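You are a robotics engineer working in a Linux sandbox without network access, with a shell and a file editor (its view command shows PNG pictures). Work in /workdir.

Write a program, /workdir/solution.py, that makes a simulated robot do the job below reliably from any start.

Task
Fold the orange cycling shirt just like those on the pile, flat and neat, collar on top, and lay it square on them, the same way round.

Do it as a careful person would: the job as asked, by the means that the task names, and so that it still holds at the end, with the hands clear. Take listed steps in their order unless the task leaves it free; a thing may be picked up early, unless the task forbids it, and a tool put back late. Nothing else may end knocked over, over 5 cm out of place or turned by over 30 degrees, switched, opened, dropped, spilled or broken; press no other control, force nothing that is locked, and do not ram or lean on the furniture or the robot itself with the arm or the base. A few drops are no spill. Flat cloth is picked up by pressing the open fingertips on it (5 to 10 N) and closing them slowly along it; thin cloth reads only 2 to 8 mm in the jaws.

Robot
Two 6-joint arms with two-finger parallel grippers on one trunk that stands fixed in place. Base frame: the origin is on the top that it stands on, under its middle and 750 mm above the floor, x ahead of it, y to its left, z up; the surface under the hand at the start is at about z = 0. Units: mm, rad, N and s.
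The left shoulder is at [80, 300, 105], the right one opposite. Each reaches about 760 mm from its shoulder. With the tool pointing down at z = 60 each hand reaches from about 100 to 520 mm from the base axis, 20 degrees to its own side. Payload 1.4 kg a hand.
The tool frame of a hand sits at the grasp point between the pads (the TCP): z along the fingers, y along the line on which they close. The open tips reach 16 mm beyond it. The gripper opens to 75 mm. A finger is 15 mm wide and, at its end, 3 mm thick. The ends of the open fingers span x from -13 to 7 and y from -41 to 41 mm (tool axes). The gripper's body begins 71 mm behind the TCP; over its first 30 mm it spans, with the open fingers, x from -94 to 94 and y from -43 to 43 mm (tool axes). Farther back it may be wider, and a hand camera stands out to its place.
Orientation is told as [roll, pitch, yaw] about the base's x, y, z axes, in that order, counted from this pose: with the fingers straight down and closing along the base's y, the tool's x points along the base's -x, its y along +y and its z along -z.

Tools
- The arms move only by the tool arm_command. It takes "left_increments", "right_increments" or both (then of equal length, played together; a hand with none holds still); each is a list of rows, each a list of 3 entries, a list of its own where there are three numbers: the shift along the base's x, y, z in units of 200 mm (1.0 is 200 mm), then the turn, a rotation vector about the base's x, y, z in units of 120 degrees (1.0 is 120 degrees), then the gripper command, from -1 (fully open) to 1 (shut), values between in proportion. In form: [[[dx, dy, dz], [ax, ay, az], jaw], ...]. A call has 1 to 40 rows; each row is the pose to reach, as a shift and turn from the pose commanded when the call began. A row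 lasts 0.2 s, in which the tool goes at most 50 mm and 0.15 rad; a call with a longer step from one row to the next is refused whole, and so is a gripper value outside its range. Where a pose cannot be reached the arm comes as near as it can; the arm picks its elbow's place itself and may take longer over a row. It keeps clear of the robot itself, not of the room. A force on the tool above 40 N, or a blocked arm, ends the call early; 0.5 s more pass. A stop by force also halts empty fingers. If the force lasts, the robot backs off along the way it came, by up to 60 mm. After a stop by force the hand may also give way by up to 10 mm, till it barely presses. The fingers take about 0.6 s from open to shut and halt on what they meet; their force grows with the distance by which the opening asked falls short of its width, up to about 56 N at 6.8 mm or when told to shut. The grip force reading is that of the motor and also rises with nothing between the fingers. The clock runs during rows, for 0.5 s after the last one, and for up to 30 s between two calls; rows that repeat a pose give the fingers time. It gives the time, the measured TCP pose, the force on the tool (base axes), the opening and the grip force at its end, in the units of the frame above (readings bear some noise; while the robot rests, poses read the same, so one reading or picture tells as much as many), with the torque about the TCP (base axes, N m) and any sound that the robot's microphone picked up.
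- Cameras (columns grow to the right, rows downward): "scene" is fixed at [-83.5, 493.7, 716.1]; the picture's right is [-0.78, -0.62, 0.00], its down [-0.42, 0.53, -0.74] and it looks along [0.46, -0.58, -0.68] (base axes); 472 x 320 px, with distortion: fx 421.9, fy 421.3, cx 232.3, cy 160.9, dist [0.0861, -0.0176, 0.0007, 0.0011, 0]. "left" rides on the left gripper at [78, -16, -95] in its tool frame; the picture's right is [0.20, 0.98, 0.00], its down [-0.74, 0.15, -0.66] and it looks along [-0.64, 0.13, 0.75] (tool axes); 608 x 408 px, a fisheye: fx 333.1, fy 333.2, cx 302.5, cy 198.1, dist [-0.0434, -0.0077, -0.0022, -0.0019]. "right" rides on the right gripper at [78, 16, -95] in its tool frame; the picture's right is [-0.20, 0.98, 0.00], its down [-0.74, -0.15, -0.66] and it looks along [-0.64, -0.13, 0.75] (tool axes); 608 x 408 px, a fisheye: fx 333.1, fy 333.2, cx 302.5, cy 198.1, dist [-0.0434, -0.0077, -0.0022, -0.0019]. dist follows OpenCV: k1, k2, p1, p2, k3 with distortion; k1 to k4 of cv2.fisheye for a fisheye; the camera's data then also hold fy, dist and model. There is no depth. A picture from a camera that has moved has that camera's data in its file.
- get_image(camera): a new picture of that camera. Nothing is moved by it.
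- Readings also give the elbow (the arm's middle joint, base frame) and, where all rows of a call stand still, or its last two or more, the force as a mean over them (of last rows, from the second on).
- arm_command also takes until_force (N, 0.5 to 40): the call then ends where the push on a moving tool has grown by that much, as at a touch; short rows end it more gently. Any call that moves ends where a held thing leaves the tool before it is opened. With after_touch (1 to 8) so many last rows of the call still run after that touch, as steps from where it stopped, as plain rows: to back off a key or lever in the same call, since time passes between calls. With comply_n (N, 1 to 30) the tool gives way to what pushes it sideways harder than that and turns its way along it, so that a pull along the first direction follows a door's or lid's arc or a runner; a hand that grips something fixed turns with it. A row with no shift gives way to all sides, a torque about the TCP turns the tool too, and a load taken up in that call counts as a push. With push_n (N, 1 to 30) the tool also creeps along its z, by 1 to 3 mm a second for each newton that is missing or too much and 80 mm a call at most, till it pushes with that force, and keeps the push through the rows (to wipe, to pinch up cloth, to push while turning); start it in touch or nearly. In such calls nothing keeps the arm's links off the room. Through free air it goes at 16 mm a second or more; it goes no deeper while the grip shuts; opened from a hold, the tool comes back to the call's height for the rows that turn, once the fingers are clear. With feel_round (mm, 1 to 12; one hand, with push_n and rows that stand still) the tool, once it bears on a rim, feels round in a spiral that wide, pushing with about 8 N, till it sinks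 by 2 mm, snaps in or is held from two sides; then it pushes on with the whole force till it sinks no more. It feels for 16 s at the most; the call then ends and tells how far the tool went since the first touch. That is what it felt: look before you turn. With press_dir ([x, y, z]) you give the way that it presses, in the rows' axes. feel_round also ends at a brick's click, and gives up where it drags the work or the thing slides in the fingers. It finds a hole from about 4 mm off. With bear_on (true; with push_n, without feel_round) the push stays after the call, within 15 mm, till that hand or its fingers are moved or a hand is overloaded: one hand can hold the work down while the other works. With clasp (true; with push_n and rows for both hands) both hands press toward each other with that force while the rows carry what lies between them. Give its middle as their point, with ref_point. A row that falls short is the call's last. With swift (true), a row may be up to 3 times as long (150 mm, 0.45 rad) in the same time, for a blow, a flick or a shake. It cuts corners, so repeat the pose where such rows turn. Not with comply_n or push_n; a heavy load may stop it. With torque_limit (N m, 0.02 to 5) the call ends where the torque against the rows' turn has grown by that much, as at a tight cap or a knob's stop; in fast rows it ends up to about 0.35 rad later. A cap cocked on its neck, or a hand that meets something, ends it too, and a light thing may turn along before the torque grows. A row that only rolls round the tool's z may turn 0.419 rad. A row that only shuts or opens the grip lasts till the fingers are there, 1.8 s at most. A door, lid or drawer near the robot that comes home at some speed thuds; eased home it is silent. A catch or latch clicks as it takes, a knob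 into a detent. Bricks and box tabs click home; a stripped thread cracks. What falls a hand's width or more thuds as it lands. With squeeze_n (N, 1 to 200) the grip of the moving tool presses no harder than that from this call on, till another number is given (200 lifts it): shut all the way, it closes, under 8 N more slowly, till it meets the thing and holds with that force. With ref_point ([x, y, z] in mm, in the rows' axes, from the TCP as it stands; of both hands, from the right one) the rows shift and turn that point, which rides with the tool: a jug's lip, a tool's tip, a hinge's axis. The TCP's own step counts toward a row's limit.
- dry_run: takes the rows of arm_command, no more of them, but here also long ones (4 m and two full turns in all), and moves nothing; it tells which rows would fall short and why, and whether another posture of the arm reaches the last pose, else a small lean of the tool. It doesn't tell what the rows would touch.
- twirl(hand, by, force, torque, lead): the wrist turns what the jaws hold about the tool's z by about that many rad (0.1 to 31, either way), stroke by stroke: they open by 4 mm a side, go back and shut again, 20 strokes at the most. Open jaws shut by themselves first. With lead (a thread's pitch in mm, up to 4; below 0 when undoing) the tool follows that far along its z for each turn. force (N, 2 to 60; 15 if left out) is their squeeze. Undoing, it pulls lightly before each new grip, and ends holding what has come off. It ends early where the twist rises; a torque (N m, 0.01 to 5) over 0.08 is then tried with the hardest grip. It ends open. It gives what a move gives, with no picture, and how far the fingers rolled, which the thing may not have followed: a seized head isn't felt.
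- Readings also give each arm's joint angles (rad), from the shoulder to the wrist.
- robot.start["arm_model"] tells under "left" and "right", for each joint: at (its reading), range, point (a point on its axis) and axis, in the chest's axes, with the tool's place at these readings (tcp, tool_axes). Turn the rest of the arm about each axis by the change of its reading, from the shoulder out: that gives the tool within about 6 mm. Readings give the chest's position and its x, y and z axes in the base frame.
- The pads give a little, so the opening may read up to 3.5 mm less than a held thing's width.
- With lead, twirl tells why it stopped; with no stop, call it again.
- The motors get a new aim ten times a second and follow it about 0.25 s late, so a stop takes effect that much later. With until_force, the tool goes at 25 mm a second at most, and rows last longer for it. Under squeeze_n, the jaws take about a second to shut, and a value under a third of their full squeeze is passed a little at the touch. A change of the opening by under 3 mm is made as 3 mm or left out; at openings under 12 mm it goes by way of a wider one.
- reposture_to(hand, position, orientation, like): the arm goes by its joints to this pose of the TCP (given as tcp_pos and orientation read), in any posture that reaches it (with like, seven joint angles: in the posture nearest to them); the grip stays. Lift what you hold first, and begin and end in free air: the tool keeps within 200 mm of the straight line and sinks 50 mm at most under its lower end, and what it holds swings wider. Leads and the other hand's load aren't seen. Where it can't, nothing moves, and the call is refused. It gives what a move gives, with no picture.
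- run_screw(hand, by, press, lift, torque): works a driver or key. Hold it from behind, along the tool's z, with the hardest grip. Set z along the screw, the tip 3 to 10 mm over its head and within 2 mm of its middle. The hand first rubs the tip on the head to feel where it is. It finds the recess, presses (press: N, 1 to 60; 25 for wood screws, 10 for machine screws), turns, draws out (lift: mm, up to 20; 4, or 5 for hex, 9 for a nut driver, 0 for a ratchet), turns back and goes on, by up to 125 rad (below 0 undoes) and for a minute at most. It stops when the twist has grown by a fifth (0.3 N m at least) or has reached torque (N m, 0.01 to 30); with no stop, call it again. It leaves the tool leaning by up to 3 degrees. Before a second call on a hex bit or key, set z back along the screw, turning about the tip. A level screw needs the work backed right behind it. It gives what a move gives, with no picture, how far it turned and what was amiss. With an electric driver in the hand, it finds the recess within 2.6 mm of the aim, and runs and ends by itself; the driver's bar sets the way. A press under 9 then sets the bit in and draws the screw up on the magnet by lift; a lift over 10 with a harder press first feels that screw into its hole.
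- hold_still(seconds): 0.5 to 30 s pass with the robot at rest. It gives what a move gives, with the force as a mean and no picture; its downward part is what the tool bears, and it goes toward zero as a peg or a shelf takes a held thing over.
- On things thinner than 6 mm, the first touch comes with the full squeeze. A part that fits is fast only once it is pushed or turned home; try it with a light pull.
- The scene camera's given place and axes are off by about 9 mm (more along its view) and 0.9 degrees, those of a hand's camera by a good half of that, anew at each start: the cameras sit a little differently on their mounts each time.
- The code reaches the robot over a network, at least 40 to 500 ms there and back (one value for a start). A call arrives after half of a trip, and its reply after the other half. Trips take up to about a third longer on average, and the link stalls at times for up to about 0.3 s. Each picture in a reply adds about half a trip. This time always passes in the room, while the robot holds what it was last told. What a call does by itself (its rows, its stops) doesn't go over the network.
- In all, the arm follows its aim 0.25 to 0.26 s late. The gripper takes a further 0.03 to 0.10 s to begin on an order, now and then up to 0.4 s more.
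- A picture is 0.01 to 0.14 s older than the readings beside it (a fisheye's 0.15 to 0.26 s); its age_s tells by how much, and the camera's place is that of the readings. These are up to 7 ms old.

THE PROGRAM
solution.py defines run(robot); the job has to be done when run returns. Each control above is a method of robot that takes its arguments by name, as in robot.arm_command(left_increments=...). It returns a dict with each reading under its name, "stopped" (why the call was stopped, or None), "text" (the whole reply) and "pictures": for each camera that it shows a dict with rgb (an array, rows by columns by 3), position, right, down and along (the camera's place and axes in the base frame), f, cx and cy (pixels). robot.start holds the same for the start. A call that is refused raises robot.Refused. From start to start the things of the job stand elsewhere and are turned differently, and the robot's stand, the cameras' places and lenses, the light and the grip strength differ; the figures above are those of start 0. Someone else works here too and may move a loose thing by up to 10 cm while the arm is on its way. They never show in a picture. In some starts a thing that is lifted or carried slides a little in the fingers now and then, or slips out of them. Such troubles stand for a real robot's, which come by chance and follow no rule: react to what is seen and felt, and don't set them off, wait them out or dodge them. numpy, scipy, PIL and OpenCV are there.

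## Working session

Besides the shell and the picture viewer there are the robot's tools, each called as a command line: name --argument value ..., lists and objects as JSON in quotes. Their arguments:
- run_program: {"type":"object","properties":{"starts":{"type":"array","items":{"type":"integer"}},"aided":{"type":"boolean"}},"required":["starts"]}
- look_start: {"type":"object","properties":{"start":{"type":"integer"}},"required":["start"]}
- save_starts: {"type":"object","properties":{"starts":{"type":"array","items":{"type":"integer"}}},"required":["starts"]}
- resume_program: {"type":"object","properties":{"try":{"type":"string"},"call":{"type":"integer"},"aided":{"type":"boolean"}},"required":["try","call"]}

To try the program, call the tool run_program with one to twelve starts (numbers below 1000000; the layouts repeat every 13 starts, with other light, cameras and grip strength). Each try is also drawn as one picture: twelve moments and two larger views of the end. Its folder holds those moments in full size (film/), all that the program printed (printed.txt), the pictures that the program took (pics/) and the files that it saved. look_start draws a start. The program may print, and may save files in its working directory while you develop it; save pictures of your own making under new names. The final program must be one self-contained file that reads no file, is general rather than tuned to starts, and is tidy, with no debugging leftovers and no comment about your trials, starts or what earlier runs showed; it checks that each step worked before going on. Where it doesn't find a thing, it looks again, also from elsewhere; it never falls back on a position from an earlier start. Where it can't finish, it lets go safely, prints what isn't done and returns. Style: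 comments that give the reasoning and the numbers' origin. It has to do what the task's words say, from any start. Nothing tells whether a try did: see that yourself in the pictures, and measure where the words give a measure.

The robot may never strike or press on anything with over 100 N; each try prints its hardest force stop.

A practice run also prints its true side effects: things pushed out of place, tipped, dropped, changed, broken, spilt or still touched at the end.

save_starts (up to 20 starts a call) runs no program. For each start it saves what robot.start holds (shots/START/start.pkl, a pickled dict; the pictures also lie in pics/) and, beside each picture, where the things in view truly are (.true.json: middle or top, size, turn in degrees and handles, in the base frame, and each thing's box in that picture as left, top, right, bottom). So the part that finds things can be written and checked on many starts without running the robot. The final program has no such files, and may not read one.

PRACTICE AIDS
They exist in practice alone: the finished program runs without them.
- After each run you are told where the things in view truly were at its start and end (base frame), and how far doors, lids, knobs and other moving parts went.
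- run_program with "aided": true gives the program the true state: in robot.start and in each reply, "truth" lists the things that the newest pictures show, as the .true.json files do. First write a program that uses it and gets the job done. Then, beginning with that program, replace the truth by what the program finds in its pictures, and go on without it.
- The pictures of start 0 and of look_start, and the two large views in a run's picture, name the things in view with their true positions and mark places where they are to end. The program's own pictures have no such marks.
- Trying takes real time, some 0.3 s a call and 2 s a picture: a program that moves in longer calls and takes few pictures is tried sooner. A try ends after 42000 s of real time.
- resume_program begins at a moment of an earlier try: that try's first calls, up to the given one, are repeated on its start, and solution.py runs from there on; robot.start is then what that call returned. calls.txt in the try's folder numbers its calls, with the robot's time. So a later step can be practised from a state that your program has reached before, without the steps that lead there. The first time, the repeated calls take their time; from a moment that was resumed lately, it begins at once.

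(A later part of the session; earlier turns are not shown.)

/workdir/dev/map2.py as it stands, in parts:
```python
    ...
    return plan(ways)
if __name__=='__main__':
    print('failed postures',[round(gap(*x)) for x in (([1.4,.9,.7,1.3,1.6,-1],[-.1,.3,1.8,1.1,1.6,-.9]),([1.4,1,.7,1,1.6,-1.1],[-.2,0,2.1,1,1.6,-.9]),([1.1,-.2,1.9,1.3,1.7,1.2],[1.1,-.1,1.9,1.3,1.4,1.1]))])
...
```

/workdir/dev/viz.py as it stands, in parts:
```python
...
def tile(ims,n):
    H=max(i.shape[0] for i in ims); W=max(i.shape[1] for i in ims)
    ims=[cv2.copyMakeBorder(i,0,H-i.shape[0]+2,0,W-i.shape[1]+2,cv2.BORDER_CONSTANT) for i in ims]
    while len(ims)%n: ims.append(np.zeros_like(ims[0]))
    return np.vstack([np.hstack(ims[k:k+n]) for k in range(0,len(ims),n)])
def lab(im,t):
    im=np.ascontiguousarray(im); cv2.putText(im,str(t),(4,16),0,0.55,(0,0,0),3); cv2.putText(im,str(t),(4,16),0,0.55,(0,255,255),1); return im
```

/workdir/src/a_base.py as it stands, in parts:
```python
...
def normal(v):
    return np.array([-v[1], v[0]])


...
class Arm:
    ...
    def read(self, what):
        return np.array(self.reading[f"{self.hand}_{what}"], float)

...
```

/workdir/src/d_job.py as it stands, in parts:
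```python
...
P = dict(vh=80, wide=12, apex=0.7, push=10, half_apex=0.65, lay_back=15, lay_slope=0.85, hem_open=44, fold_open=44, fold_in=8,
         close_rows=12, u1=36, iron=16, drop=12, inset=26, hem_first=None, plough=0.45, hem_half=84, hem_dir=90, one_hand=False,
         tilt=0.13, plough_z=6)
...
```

View /workdir/dev/m1.png

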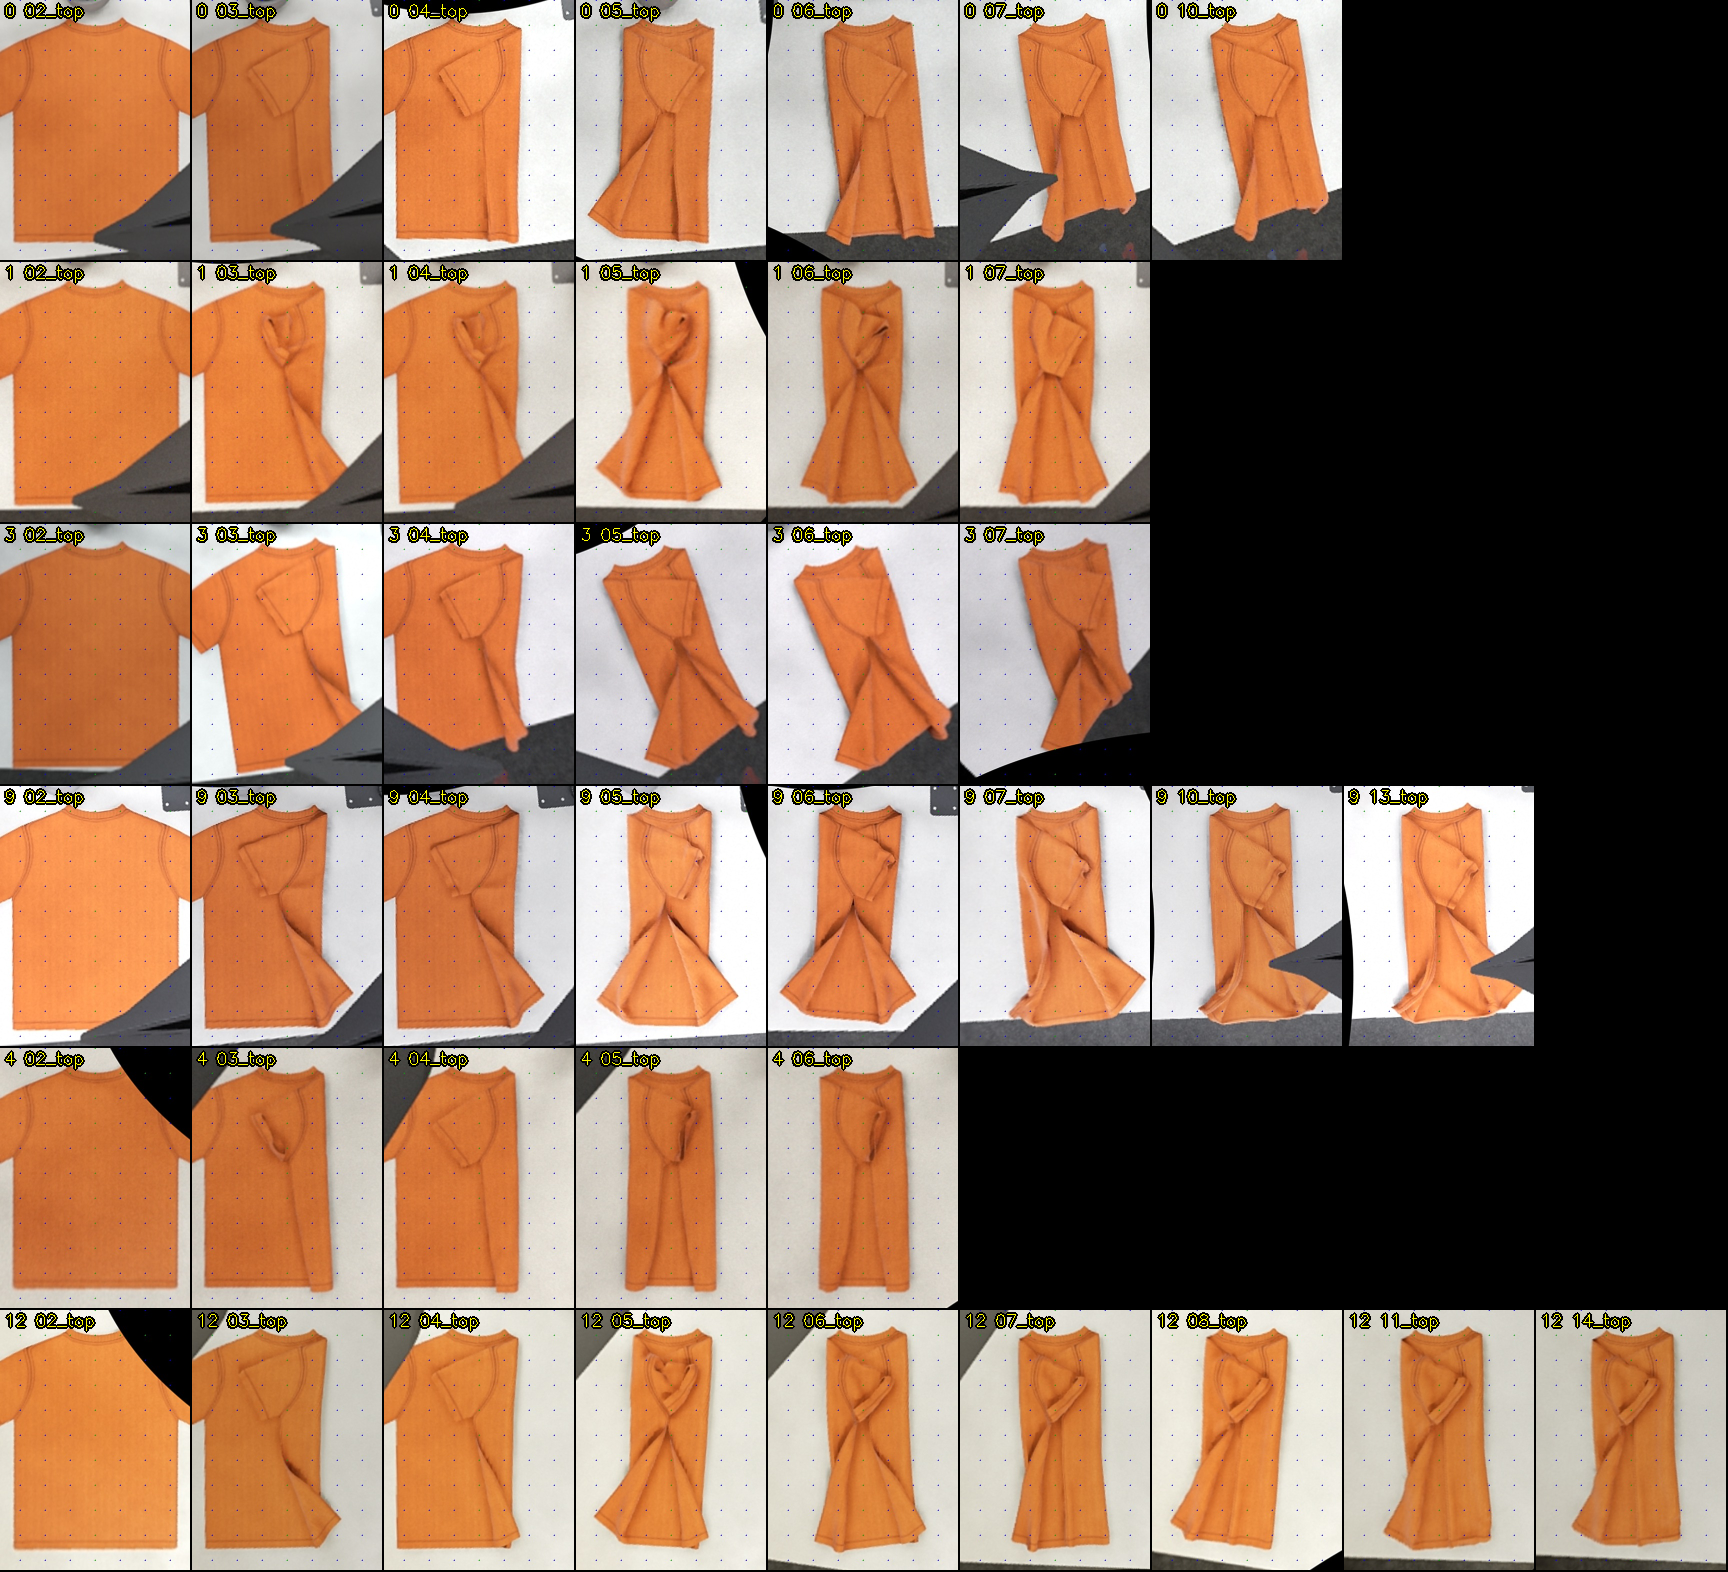

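View /workdir/dev/m2.png

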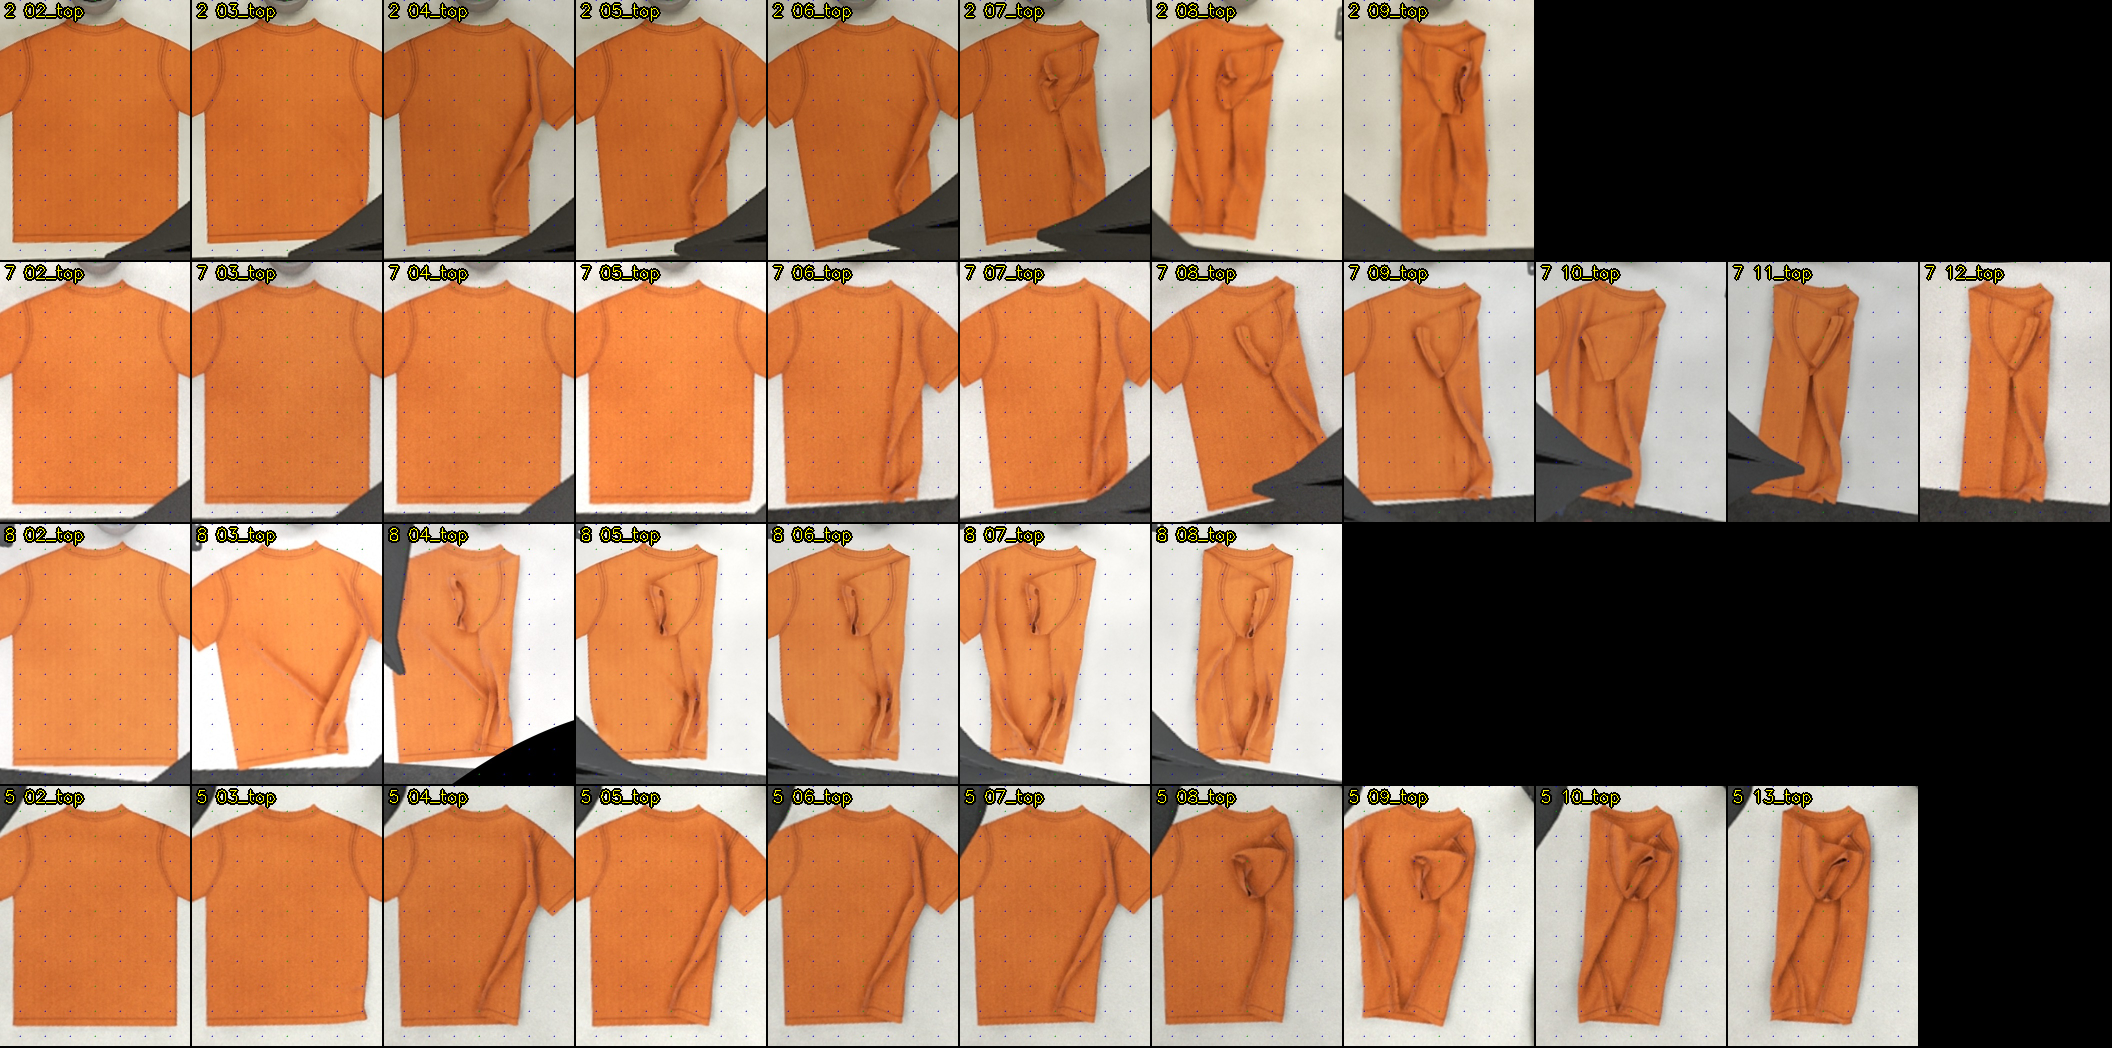

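View /workdir/dev/m3.png

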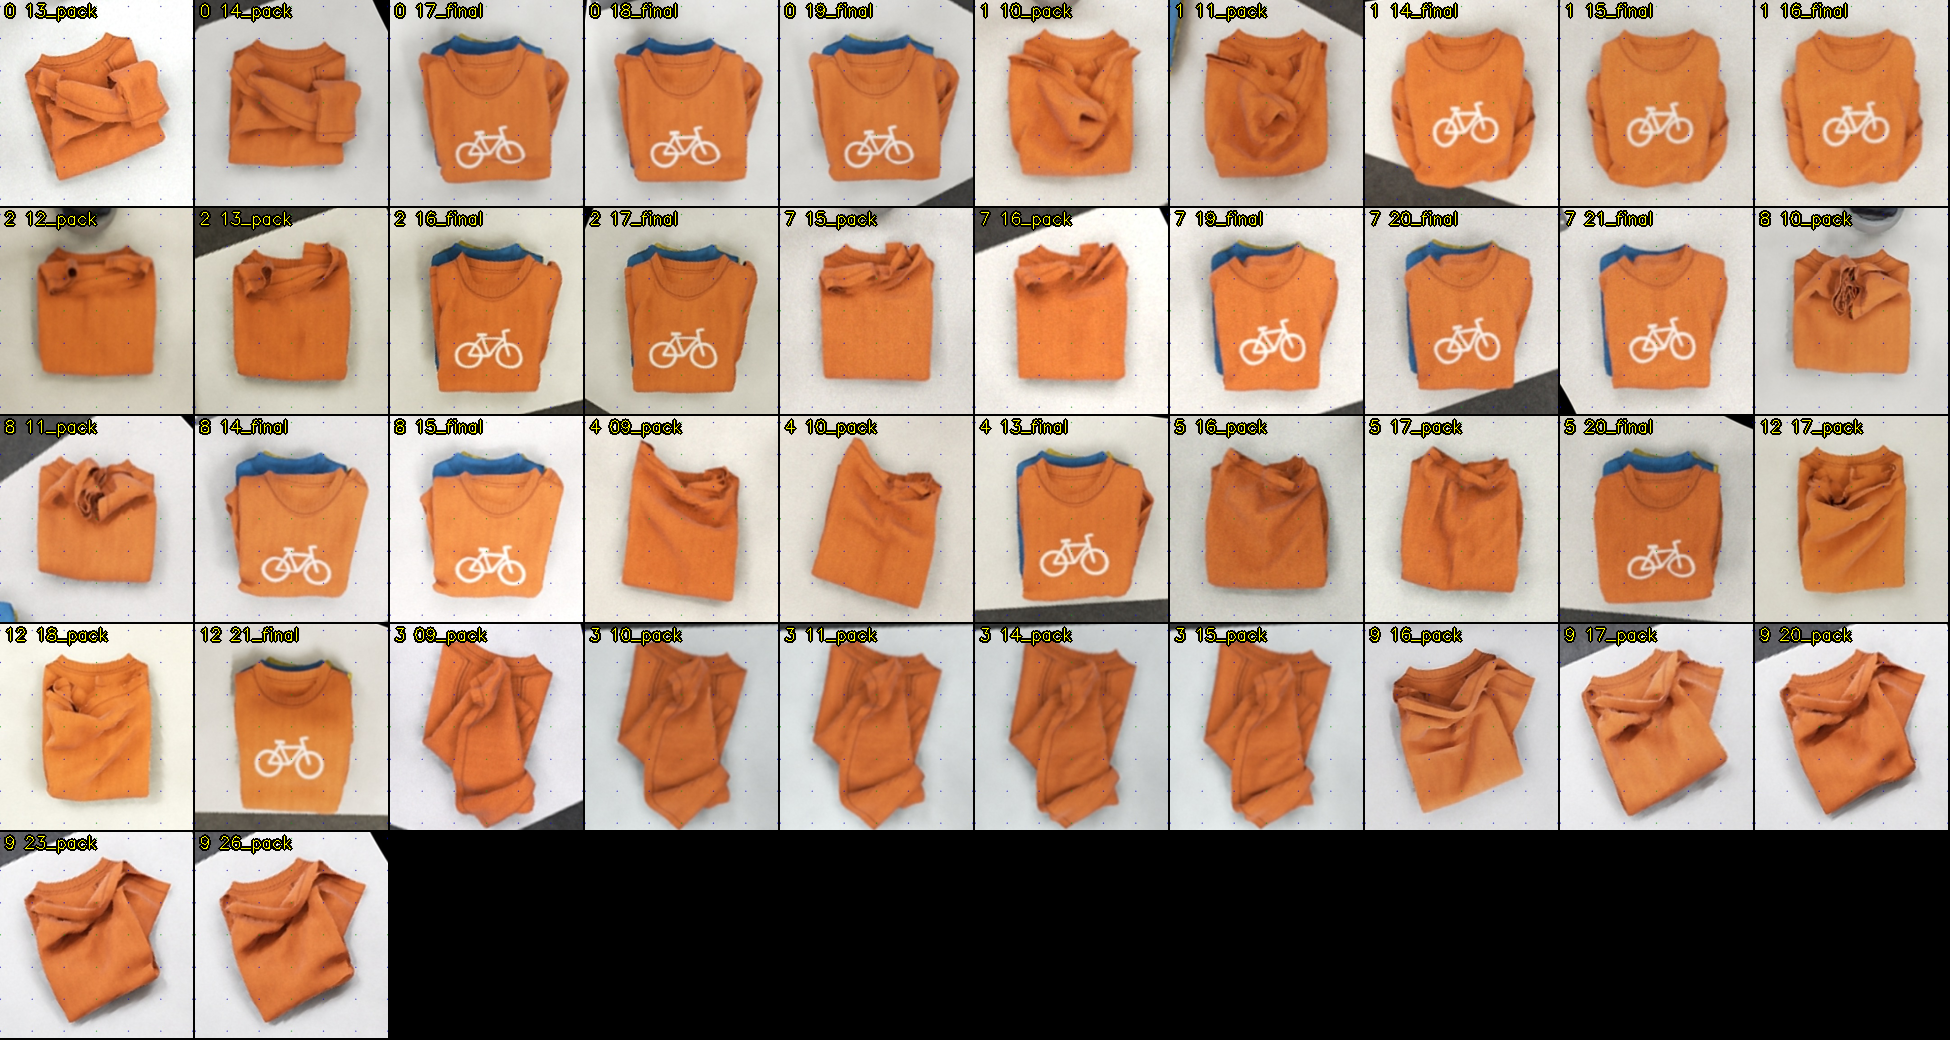

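```bash
cd /workdir && grep -h "^real" runs/012_start*/log.txt | tr '\n' ' '; ls runs/012_start4/film | tr '\n' ' '; for s in 2 4 7; do grep -n -A1 "== lay" runs/012_start$s/log.txt | head -0; awk '/== lay/{f=1} f&&/ t=/{print}' runs/012_start$s/log.txt | cut -c1-125 | sed -n '11,20p'; echo; done; for s in 0 1 2 7 8 4 5 12; do echo -n "$s: "; ls runs/012_start$s/film | tr '\n' ' '; awk '/GAP lay/{f=1} f&&/ t=/{print $1}' runs/012_start$s/log.txt | uniq | head -4 | tr '\n' ' '; echo; done | cut -c1-330
```

```text
real 6246 real 6121 real 2092 real 7613 real 7353 real 5610 real 5800 real 6944 real 1803 real 6996 real 6296 real 6843 00_0s.png 01_19s.png 02_34s.png 03_54s.png 04_72s.png 05_86s.png 06_106s.png 07_121s.png 08_146s.png 09_178s.png 10_209s.png 11_241s.png  t=300.5 l n=5 tip [334.  74.  20.] err [-1. -1. -5.] lean 18 hd 161 F [ 2.5 -0.8 -2. ] gap 6.4 q [0.4 0.2 2.  0.8 1.3 1.7]  
 t=300.5 r n=5 tip [296. -48.  23.] err [ 3. -0. -3.] lean 23 hd 160 F [-0.6 -0.4 -2.1] gap 7.2 q [ 0.8  0.1  2.1  0.5  1.5 -
 t=305.6 l n=13 tip [376.  59. 263.] err [-1. -0. -2.] lean 27 hd 161 F [-0.8  0.5 -0.3] gap 6.4 q [0.4 0.2 1.1 1.4 1.3 1.7] 
 t=305.6 r n=13 tip [328. -57. 263.] err [-2.  1. -2.] lean 32 hd 161 F [-0.3 -0.9 -1.9] gap 7.2 q [ 0.7  0.1  1.2  1.3  1.5 
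 t=310.8 l n=19 tip [240. 369. 265.] err [ 2.  0. -1.] lean 34 hd 167 F [-2.3  3.1  0.5] gap 6.4 q [-0.7 -0.6  1.7  1.5  1.3 
 t=310.8 r n=19 tip [218. 236. 257.] err [ 9. -9. -7.] lean 52 hd 166 F [4.9 2.7 3.4] gap 6.8 q [ 1.3  0.6  0.8  0.9  1.6 -0.
 t=314.1 l n=11 tip [356. 339. 158.] err [ 0. -2.  0.] lean 16 hd 166 F [-2.5 -0.5 -1.7] gap 6.4 q [-0.4  0.1  1.5  1.4  1.3 
 t=314.1 r n=11 tip [324. 217. 167.] err [-3. -0.  8.] lean 43 hd 166 F [2.1 2.  1.7] gap 7.2 q [ 1.1  0.7  0.8  0.9  1.5 -0.
 t=317.6 l n=12 tip [451. 317.  58.] err [-1. -1.  4.] lean 14 hd 166 F [-4.7 -0.6 -0.5] gap 6.4 q [-0.2  0.6  1.3  1.3  1.3 
 t=317.6 r n=12 tip [416. 202.  70.] err [-7.  7. 16.] lean 39 hd 167 F [-4.1 -2.9  1.4] gap 7.2 q [ 1.   0.9  0.8  0.8  1.5 

 t=211.3 l n=6 tip [ 303. -167.   22.] err [ 3. -1. -3.] lean 31 hd 33 F [ 2.9 -4.9 -0.2] gap 3.1 q [1.1 0.7 1.3 0.6 1.7 0.1]
 t=211.3 r n=6 tip [ 329. -291.   22.] err [-2.  2. -4.] lean 11 hd -154 F [ 1.8 -0.8 -0.9] gap 5.1 q [ 0.  -0.1  2.2  0.9  1
 t=216.4 l n=14 tip [ 338. -143.  289.] err [ -0.  -2. -12.] lean 51 hd 33 F [-2.   2.8 -3.7] gap 3.1 q [1.  0.5 0.8 1.  1.6 
 t=216.4 r n=14 tip [ 377. -272.  295.] err [-0.  1. -7.] lean 30 hd -147 F [-1.8 -0.5 -3.7] gap 5.1 q [ 0.1 -0.2  1.3  1.5  
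 t=220.9 l n=18 tip [122.  63. 303.] err [ 4. -3.  1.] lean 37 hd 39 F [ 1.1 -0.9  2.5] gap 3.1 q [ 1.2 -0.3  1.4  1.4  1.6  
 t=220.9 r n=18 tip [204. -37. 298.] err [-1. -3. -4.] lean 37 hd -138 F [ 0.8 -1.1 -1.3] gap 5.1 q [ 1.  -0.2  1.3  1.5  1.2
 t=224.7 l n=14 tip [227. 155. 179.] err [ 1. -3.  2.] lean 13 hd 43 F [ 0.2 -1.1  1.3] gap 3.1 q [ 0.8 -0.2  1.7  1.4  1.6 -
 t=224.7 r n=14 tip [309.  57. 178.] err [-2. -1.  1.] lean 29 hd -140 F [-1.3 -1.4 -1.2] gap 5.1 q [ 0.9  0.4  1.1  1.4  1.2
 t=228.2 l n=13 tip [316. 230.  62.] err [ 2. -3.  7.] lean 15 hd 41 F [-1.  -0.3  4.6] gap 3.1 q [ 0.3 -0.1  2.1  0.9  1.5 -
 t=228.2 r n=13 tip [396. 136.  64.] err [-3.  2. 10.] lean 26 hd -139 F [-0.5  0.   0.9] gap 5.1 q [ 0.9  0.9  0.7  1.2  1.2

 t=275.2 l n=5 tip [321.  73.  21.] err [-1.  0. -5.] lean 18 hd 161 F [-0.5  0.  -1.6] gap 6.4 q [0.5 0.2 2.1 0.7 1.3 1.7]  
 t=275.2 r n=5 tip [287. -44.  23.] err [ 1.  0. -3.] lean 25 hd 160 F [ 0.4  2.7 -0.2] gap 4.5 q [ 0.9  0.1  2.2  0.5  1.5 -
 t=278.7 l n=13 tip [363.  55. 262.] err [-3.  1. -2.] lean 27 hd 161 F [-3.2  0.6 -4. ] gap 6.2 q [0.4 0.2 1.2 1.4 1.3 1.7] 
 t=278.7 r n=13 tip [323. -56. 263.] err [-2.  0. -0.] lean 32 hd 161 F [-3.7 -2.  -4.6] gap 4.5 q [ 0.8  0.1  1.2  1.3  1.5 
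 t=283.7 l n=21 tip [229. 388. 261.] err [-2. -5. -3.] lean 32 hd 163 F [-3.6  1.2  0.3] gap 6.2 q [-0.8 -0.5  1.7  1.5  1.4 
 t=283.7 r n=21 tip [212. 269. 257.] err [ 13. -13.  -7.] lean 57 hd 162 F [ 2.  -5.5 -2.7] gap 4.4 q [1.3 0.6 0.7 0.8 1.6 0.
 t=286.6 l n=11 tip [344. 359. 158.] err [-2.  0.  1.] lean 14 hd 163 F [-4.3 -2.  -2.3] gap 6.1 q [-0.5  0.1  1.5  1.5  1.3 
 t=286.6 r n=11 tip [309. 249. 164.] err [-4.  3.  7.] lean 46 hd 163 F [-2.4 -2.4 -0.9] gap 4.4 q [ 1.1  0.8  0.7  0.8  1.5 
 t=289.6 l n=12 tip [436. 330.  58.] err [-5. -0.  5.] lean 14 hd 163 F [-3.8 -1.6  0.3] gap 6.1 q [-0.3  0.6  1.3  1.3  1.3 
 t=289.6 r n=12 tip [401. 224.  67.] err [-5.  6. 13.] lean 41 hd 166 F [-1.  -1.3  1. ] gap 4.4 q [ 1.   1.   0.7  0.7  1.6 

0: 00_0s.png 01_17s.png 02_38s.png 03_55s.png 04_77s.png 05_95s.png 06_126s.png 07_151s.png 08_179s.png 09_217s.png 10_258s.png 11_290s.png t=240.1 t=244.6 t=247.7 t=250.4 
1: 00_0s.png 01_17s.png 02_40s.png 03_59s.png 04_85s.png 05_107s.png 06_131s.png 07_155s.png 08_185s.png 09_226s.png 10_270s.png 11_318s.png t=258.7 t=262.7 t=266.4 t=269.9 
2: 00_0s.png 01_20s.png 02_46s.png 03_68s.png 04_86s.png 05_112s.png 06_135s.png 07_172s.png 08_204s.png 09_242s.png 10_306s.png 11_352s.png t=305.6 t=310.8 t=314.1 t=317.6 
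7: 00_0s.png 01_22s.png 02_47s.png 03_65s.png 04_87s.png 05_108s.png 06_136s.png 07_161s.png 08_190s.png 09_226s.png 10_290s.png 11_331s.png t=278.7 t=283.7 t=286.6 t=289.6 
8: 00_0s.png 01_21s.png 02_41s.png 03_52s.png 04_72s.png 05_92s.png 06_111s.png 07_132s.png 08_160s.png 09_179s.png 10_211s.png 11_247s.png t=211.2 t=215.8 t=218.6 t=221.4 
4: 00_0s.png 01_19s.png 02_34s.png 03_54s.png 04_72s.png 05_86s.png 06_106s.png 07_121s.png 08_146s.png 09_178s.png 10_209s.png 11_241s.png t=216.4 t=220.9 t=224.7 t=228.2 
5: 00_0s.png 01_18s.png 02_39s.png 03_70s.png 04_90s.png 05_109s.png 06_133s.png 07_158s.png 08_191s.png 09_240s.png 10_283s.png 11_330s.png t=307.8 t=311.6 t=314.8 t=318.0 
12: 00_0s.png 01_19s.png 02_50s.png 03_67s.png 04_87s.png 05_107s.png 06_138s.png 07_165s.png 08_196s.png 09_232s.png 10_298s.png 11_351s.png t=326.8 t=330.8 t=334.2 t=337.7 
```

```bash
cd /workdir && python3 - <<'E'
import cv2,numpy as np
fs=['runs/012_start2/film/10_306s.png','runs/012_start8/film/10_211s.png','runs/012_start7/film/10_290s.png','runs/012_start4/film/11_241s.png']
ims=[cv2.imread(f) for f in fs]; print([i.shape for i in ims])
h=min(i.shape[0] for i in ims); ims=[cv2.resize(i,(720,int(720*i.shape[0]/i.shape[1]))) for i in ims]
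cv2.imwrite('dev/m.png',np.vstack([np.hstack(ims[:2]),np.hstack(ims[2:])]))
E
```

```text
[(400, 640, 3), (400, 640, 3), (400, 640, 3), (400, 640, 3)]
```

View /workdir/dev/m.png

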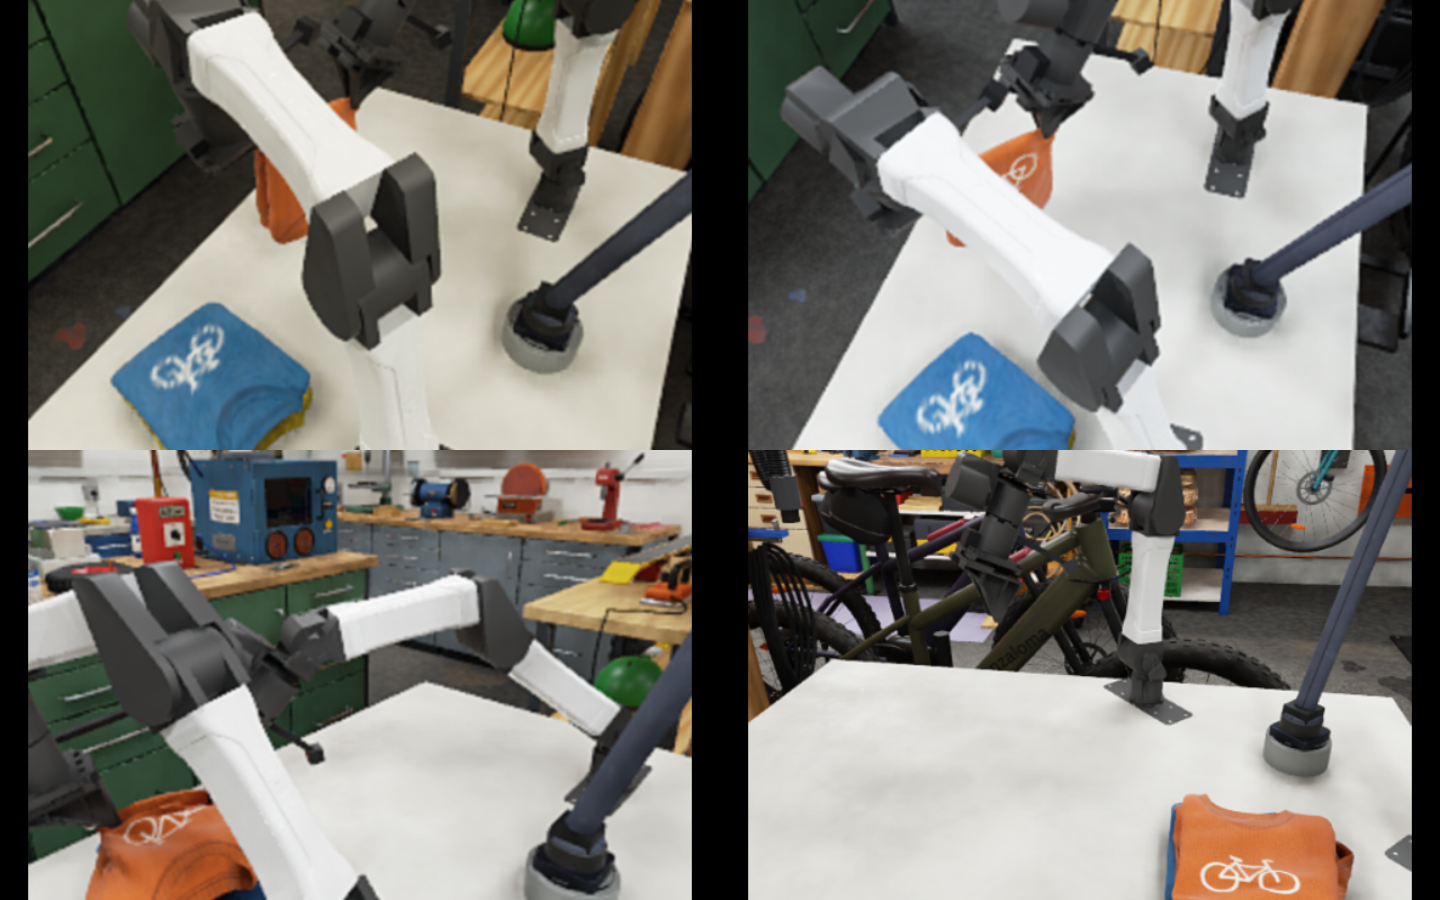

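```bash
cd /workdir && which gcc cc g++ clang tcc rustc 2>/dev/null; cat > dev/cloth.py <<'E'
"""A rough single-sheet cloth model, to compare ways of turning a side flap."""
import numpy as np, cv2, scipy.sparse as sp
CUT=np.array([(0,0),(-2,23),(-8,42),(-17,53),(-5,66),(28,147),(62,210),(94,260),(187,203),(170,165),(433,165)],float)
H=11.0
class Cloth:
    def __init__(s):
        poly=np.vstack([CUT[::-1],CUT[1:]*[1,-1]]).astype(np.float32)
        us=433-H*np.arange(42)[::-1]; vs=165+H*np.arange(-24,10)
        idx={}; P=[]
        for i,u in enumerate(us):
            for j,v in enumerate(vs):
                if cv2.pointPolygonTest(poly,(float(u),float(v)),True)>-3: idx[i,j]=len(P); P.append((u,v,0))
        s.P=np.array(P); s.idx=idx; n=len(P)
        E=[];K=[]
        for (i,j),a in idx.items():
            for d,k in(((1,0),1),((0,1),1),((1,1),.25),((1,-1),.25)):
                b=idx.get((i+d[0],j+d[1]))
                if b is not None: E.append((a,b));K.append(k)
        E=np.array(E); s.K=np.array(K,np.float32); m=len(E)
        s.D=sp.csr_matrix((np.r_[np.ones(m),-np.ones(m)],(np.r_[np.arange(m),np.arange(m)],np.r_[E[:,1],E[:,0]])),shape=(m,n)).astype(np.float32)
        s.Dt=s.D.T.tocsr(); s.L0=np.linalg.norm(s.D@s.P,axis=1).astype(np.float32)
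        rows=[];r=0;I=[];J=[];V=[]
        for (i,j),a in idx.items():
            for st,w in(([(-1,0),(0,0),(1,0)],[1,-2,1]),([(0,-1),(0,0),(0,1)],[1,-2,1]),([(0,0),(1,0),(0,1),(1,1)],np.array([1,-1,-1,1])*2**.5)):
                b=[idx.get((i+x,j+y)) for x,y in st]
                if None not in b: I+=[r]*len(b);J+=b;V+=list(w);r+=1
        B=sp.csr_matrix((V,(I,J)),shape=(r,n)); s.B=(B.T@B/H**4).tocsr().astype(np.float32)
        s.Q=np.array([[a,idx[i+1,j],idx[i+1,j+1],idx[i,j+1]] for (i,j),a in idx.items() if all(k in idx for k in((i+1,j),(i+1,j+1),(i,j+1)))])
    def near(s,uv): return int(np.argmin(np.linalg.norm(s.P[:,:2]-uv,axis=1)))
    def run(s,held,paths,c,mu,dt=6e-4,damp=3.0,x=None):
        """paths: list of arrays (t,u,v,z) of displacement of the held point; c, mu per path"""
        nb=len(paths); n=len(s.P); g=9810.
        x=np.repeat(s.P[:,:,None],nb,2).astype(np.float32) if x is None else x.copy(); v=np.zeros_like(x); h=s.near(held); x0=x[h].copy()
        T=max(p[-1,0] for p in paths); ts=np.arange(0,T+.6,dt)
        tr=np.array([[np.interp(ts,p[:,0],p[:,k]) for p in paths] for k in(1,2,3)],np.float32); ends=np.array([p[-1,0] for p in paths])
        kb=(g*np.array(c)**3).astype(np.float32); mu=np.array(mu,np.float32); ks=(.42/dt**2*s.K)[:,None]; L0=s.L0[:,None]
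        for i,t in enumerate(ts):
            y=(x+v*(dt*.25)).reshape(n,-1)
            d=(s.D@y).reshape(-1,3,nb); l=np.sqrt((d*d).sum(1)); f=d*(ks*(1-L0/l))[:,None]
            a=-(s.Dt@f.reshape(len(l),-1)).reshape(n,3,nb)-(s.B@(x+v*.004).reshape(n,-1)).reshape(n,3,nb)*kb
            a[:,2]-=g; v+=dt*a; v*=1-damp*dt
            N=np.maximum(0,-(x[:,2]/dt+v[:,2])); v[:,2]+=N
            sp_=np.sqrt(v[:,0]**2+v[:,1]**2)+1e-6; v[:,:2]*=np.maximum(0,1-mu*N/sp_)[:,None]
            on=t<ends; v[h]=np.where(on,(x0+tr[:,:,i]-x[h])/dt,v[h]); x+=dt*v
        return x
    def draw(s,x,sc=.4):
        im=np.full((int(520*sc),int(400*sc),3),235,np.uint8); q=x[s.Q]; nz=np.cross(q[:,2]-q[:,0],q[:,3]-q[:,1]); nz=nz[:,2]/np.linalg.norm(nz,axis=1)
        for k in np.argsort(q[:,:,2].mean(1)+s.P[s.Q[:,0],1]*.2):
            col=np.array((40,120,240) if nz[k]>0 else (200,120,40))*(.45+.55*abs(nz[k]))
            cv2.fillConvexPoly(im,np.int32((q[k][:,[1,0]]+[130,50])*sc),col.tolist())
        return im
def timed(pts,speed,rest=.3):
    pts=np.array(pts,float); t=np.r_[0,np.cumsum(np.linalg.norm(np.diff(pts,axis=0),axis=1))/speed]
    return np.vstack([np.c_[t,pts],np.r_[t[-1]+rest,pts[-1]]])
def mirror(p,a,b):
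    d=np.subtract(b,a)/np.linalg.norm(np.subtract(b,a)); return 2*(a+d*((np.asarray(p)-a)@d))-p
E
cat > dev/c1.py <<'E'
import sys,time; exec(open('/workdir/dev/cloth.py').read())
C=Cloth(); held=C.P[C.near((130,214)),:2]
def way(vh,apex,bulge=0,speed=110,wide=95):
    tg=mirror(held,np.array((0,wide)),np.array((433,vh)))-held; R=np.linalg.norm(tg)/2
    f=np.linspace(0,1,25); z=np.where(f>0,10+(apex*R-10)*np.sin(np.pi*f).clip(0)**.8,0)
    return timed(np.c_[tg[0]*f+bulge*np.sin(np.pi*f),tg[1]*f,z],speed)
def sheet(ways,labels,mats,name):
    t=time.time(); x=C.run(held,[w for w in ways for m in mats],[m[0] for w in ways for m in mats],[m[1] for w in ways for m in mats]); print(time.time()-t)
    ims=[C.draw(x[:,:,k],.3) for k in range(x.shape[2])]
    for k,im in enumerate(ims): cv2.putText(im,str(labels[k//len(mats)]),(1,10),0,.33,(0,0,0)); cv2.putText(im,str(mats[k%len(mats)]),(1,152),0,.33,(0,0,0))
    cv2.imwrite(name,np.hstack([np.vstack(ims[i*len(mats):(i+1)*len(mats)]) for i in range(len(ways))]))
if __name__=='__main__':
    L=[(80,.7,0),(60,.7,0),(90,.7,0),(85,.4,0),(85,.95,0),(85,.7,30),(85,.4,30),(85,.25,40),(85,.4,55)]
    mats=[[(10,.6),(15,.6)],[(20,.6),(26,.6)]][int(sys.argv[1])]
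    sheet([way(*l) for l in L],L,mats,f'/tmp/c{sys.argv[1]}.png')
E
(OMP_NUM_THREADS=1 python3 dev/c1.py 0 & OMP_NUM_THREADS=1 python3 dev/c1.py 1; wait); python3 -c "
import cv2,numpy as np; cv2.imwrite('/workdir/dev/m.png',np.vstack([cv2.imread(f'/tmp/c{i}.png') for i in (0,1)]))"
```

```text
11.282373905181885
12.512742519378662<string>:43: RuntimeWarning: overflow encountered in square
<string>:43: RuntimeWarning: overflow encountered in add
<string>:39: RuntimeWarning: overflow encountered in multiply
numpy/_core/_methods.py:51: RuntimeWarning: overflow encountered in reduce
  return umr_sum(a, axis, dtype, out, keepdims, initial, where)
<string>:40: RuntimeWarning: overflow encountered in subtract
<string>:40: RuntimeWarning: overflow encountered in multiply
<string>:40: RuntimeWarning: invalid value encountered in subtract
<string>:41: RuntimeWarning: invalid value encountered in add
<string>:50: RuntimeWarning: invalid value encountered in cast
```

View /workdir/dev/m.png

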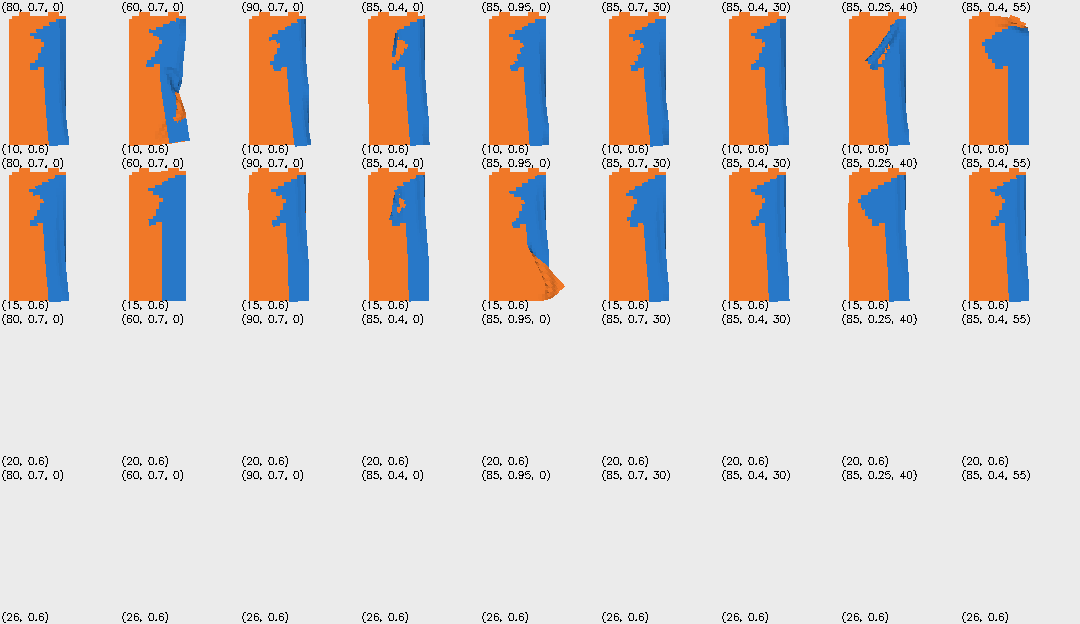

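```bash
cd /workdir && sed -i 's/x+v\*.004/x+v*.0012/' dev/cloth.py && cat > dev/c2.py <<'E'
import sys,time; exec(open('/workdir/dev/c1.py').read().split("if __name__")[0])
L=eval(sys.argv[1]); N=20
rs=np.random.RandomState(1); cs=rs.uniform(5,17,N); mus=rs.uniform(.3,.9,N); err=rs.normal(0,1,(N,3))*[6,6,6]
corner=C.near((433,165)); far=C.near((300,-90)); sh=C.near((5,77))
for l in L:
    ws=[]
    for e in err:
        w=way(*l); f=np.clip(w[:,0]/w[-2,0],0,1); w[:,1:3]+=np.outer(np.minimum(1,2*f),e[:2]); w[:,3]+=e[2]*np.sin(np.pi*f); ws.append(w)
    x=C.run(held,ws,cs,mus)
    hem=C.P[:,0]>380; out=x[hem,1].max(0); ok=(x[corner,1]<75)&(out<125)
    print(l,'flipped',ok.sum(),'hem crease %.0f+-%.0f'%(out[ok].mean(),out[ok].std()),'chest %.0f'%x[abs(C.P[:,0]-110)<30,1].max(0).mean(),'shoulder %.0f'%x[C.P[:,0]<40,1].max(0).mean(),'drag %.1f'%np.linalg.norm(x[far,:2]-C.P[far,:2,None],axis=0).mean(),'neck %.1f'%np.linalg.norm(x[sh,:2]-C.P[sh,:2,None],axis=0).mean(),flush=True)
E
export OMP_NUM_THREADS=1; (python3 dev/c2.py "[(80,.7,0),(65,.7,0),(50,.7,0),(80,.9,0),(80,.5,0),(80,.35,0),(65,.5,0),(65,.35,0),(80,.7,0,400),(80,.7,0,50)]" >/tmp/a & python3 dev/c2.py "[(80,.7,20),(80,.5,20),(80,.35,20),(80,.5,35),(80,.35,35),(65,.5,20),(65,.35,20),(65,.5,35),(50,.5,25),(50,.35,30)]" >/tmp/b; wait); cat /tmp/a /tmp/b
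```

```text
(80, 0.7, 0) flipped 9 hem crease 98+-5 chest 89 shoulder 88 drag 0.3 neck 1.0
(65, 0.7, 0) flipped 6 hem crease 91+-6 chest 86 shoulder 87 drag 0.6 neck 1.3
(50, 0.7, 0) flipped 4 hem crease 84+-6 chest 82 shoulder 88 drag 0.9 neck 0.6
(80, 0.9, 0) flipped 8 hem crease 98+-3 chest 88 shoulder 86 drag 0.1 neck 0.8
(80, 0.5, 0) flipped 11 hem crease 98+-4 chest 88 shoulder 88 drag 0.6 neck 2.1
(80, 0.35, 0) flipped 11 hem crease 99+-3 chest 88 shoulder 87 drag 1.3 neck 4.8
(65, 0.5, 0) flipped 11 hem crease 97+-8 chest 87 shoulder 87 drag 0.8 neck 2.2
(65, 0.35, 0) flipped 11 hem crease 95+-10 chest 86 shoulder 87 drag 0.8 neck 2.2
(80, 0.7, 0, 400) flipped 17 hem crease 95+-6 chest 88 shoulder 88 drag 0.7 neck 2.7
(80, 0.7, 0, 50) flipped 8 hem crease 97+-5 chest 89 shoulder 88 drag 0.3 neck 1.1
(80, 0.7, 20) flipped 13 hem crease 95+-6 chest 88 shoulder 86 drag 0.1 neck 0.3
(80, 0.5, 20) flipped 11 hem crease 97+-5 chest 88 shoulder 87 drag 0.8 neck 2.6
(80, 0.35, 20) flipped 10 hem crease 98+-4 chest 88 shoulder 87 drag 1.2 neck 4.3
(80, 0.5, 35) flipped 12 hem crease 94+-6 chest 89 shoulder 88 drag 0.3 neck 2.0
(80, 0.35, 35) flipped 11 hem crease 97+-5 chest 88 shoulder 88 drag 1.2 neck 4.3
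(65, 0.5, 20) flipped 12 hem crease 90+-4 chest 87 shoulder 88 drag 1.0 neck 1.5
(65, 0.35, 20) flipped 11 hem crease 89+-3 chest 86 shoulder 86 drag 1.5 neck 3.3
(65, 0.5, 35) flipped 13 hem crease 88+-3 chest 87 shoulder 86 drag 0.8 neck 1.1
(50, 0.5, 25) flipped 13 hem crease 90+-12 chest 83 shoulder 86 drag 1.7 neck 1.8
(50, 0.35, 30) flipped 11 hem crease 92+-7 chest 81 shoulder 85 drag 1.9 neck 3.2
```

```bash
cd /workdir && sed -i 's/cs=rs.uniform(5,17,N)/cs=np.linspace(6,18,N)/; s/print(l,.flipped.,ok.sum(),/print(l,"".join(".#"[int(o)] for o in ok),/' dev/c2.py && export OMP_NUM_THREADS=1; (python3 dev/c2.py "[(80,.7,0),(65,.7,0),(80,.7,0,240),(80,.7,0,400),(80,.7,0,600),(80,.5,0,240),(80,.5,0,400),(80,.9,0,400),(72,.5,25,110),(72,.7,25,110),(72,.7,45,110),(72,.55,45,110)]" >/tmp/a & python3 dev/c2.py "[(72,.7,25,240),(72,.55,25,240),(72,.4,25,240),(72,.7,40,240),(72,.55,40,240),(72,.7,25,400),(72,.55,25,400),(72,.4,25,400),(72,.55,40,400),(72,.55,25,600),(60,.55,30,400),(72,.85,25,400)]" >/tmp/b; wait); cat /tmp/a /tmp/b
```

```text
(80, 0.7, 0) ..#..############### hem crease 97+-9 chest 89 shoulder 88 drag 0.3 neck 1.1
(65, 0.7, 0) ....#.###.########## hem crease 91+-7 chest 85 shoulder 86 drag 1.1 neck 1.8
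(80, 0.7, 0, 240) ..#...############## hem crease 95+-7 chest 88 shoulder 87 drag 0.4 neck 1.3
(80, 0.7, 0, 400) ..##.############### hem crease 93+-6 chest 88 shoulder 88 drag 0.6 neck 2.1
(80, 0.7, 0, 600) #################### hem crease 92+-5 chest 88 shoulder 87 drag 0.6 neck 1.9
(80, 0.5, 0, 240) ..################## hem crease 95+-7 chest 87 shoulder 87 drag 0.9 neck 3.5
(80, 0.5, 0, 400) #################### hem crease 93+-6 chest 87 shoulder 87 drag 1.0 neck 3.7
(80, 0.9, 0, 400) ....#####.########## hem crease 93+-5 chest 88 shoulder 87 drag 0.2 neck 0.8
(72, 0.5, 25, 110) ..#.################ hem crease 90+-5 chest 88 shoulder 87 drag 1.0 neck 2.4
(72, 0.7, 25, 110) ..################## hem crease 89+-4 chest 87 shoulder 86 drag 0.3 neck 0.7
(72, 0.7, 45, 110) .....############### hem crease 90+-4 chest 86 shoulder 83 drag 0.3 neck 5.2
(72, 0.55, 45, 110) ....#######.######## hem crease 89+-3 chest 87 shoulder 86 drag 0.5 neck 4.9
(72, 0.7, 25, 240) ..################## hem crease 89+-5 chest 85 shoulder 83 drag 0.4 neck 0.7
(72, 0.55, 25, 240) ..################## hem crease 89+-5 chest 87 shoulder 87 drag 0.5 neck 1.2
(72, 0.4, 25, 240) ..################## hem crease 92+-6 chest 86 shoulder 85 drag 1.6 neck 5.5
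(72, 0.7, 40, 240) ..################## hem crease 88+-5 chest 84 shoulder 83 drag 0.3 neck 3.2
(72, 0.55, 40, 240) ..################## hem crease 89+-5 chest 86 shoulder 86 drag 0.4 neck 1.7
(72, 0.7, 25, 400) #################### hem crease 88+-5 chest 86 shoulder 87 drag 0.8 neck 1.6
(72, 0.55, 25, 400) #################### hem crease 87+-7 chest 86 shoulder 86 drag 1.0 neck 2.4
(72, 0.4, 25, 400) #################### hem crease 86+-8 chest 86 shoulder 86 drag 1.5 neck 3.7
(72, 0.55, 40, 400) #################### hem crease 86+-7 chest 86 shoulder 86 drag 0.9 neck 1.4
(72, 0.55, 25, 600) #################### hem crease 77+-7 chest 86 shoulder 87 drag 1.1 neck 3.0
(60, 0.55, 30, 400) #################### hem crease 79+-7 chest 82 shoulder 84 drag 2.4 neck 5.3
(72, 0.85, 25, 400) #.################## hem crease 89+-4 chest 85 shoulder 85 drag 0.6 neck 1.5
```

```bash
cd /workdir && python3 - <<'E'
exec(open('dev/viz.py').read())
fs=['2/v12_pack','2/v16_final','4/v09_pack','4/v13_final','7/v15_pack','7/v19_final','5/v20_final','12/v21_final']
ims=[lab(cv2.imread(f'runs/012_start{f}.jpg')[25:-15,25:-25],f) for f in fs]
cv2.imwrite('dev/m.png',tile(ims,4))
E
```

```text
(no output)
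```

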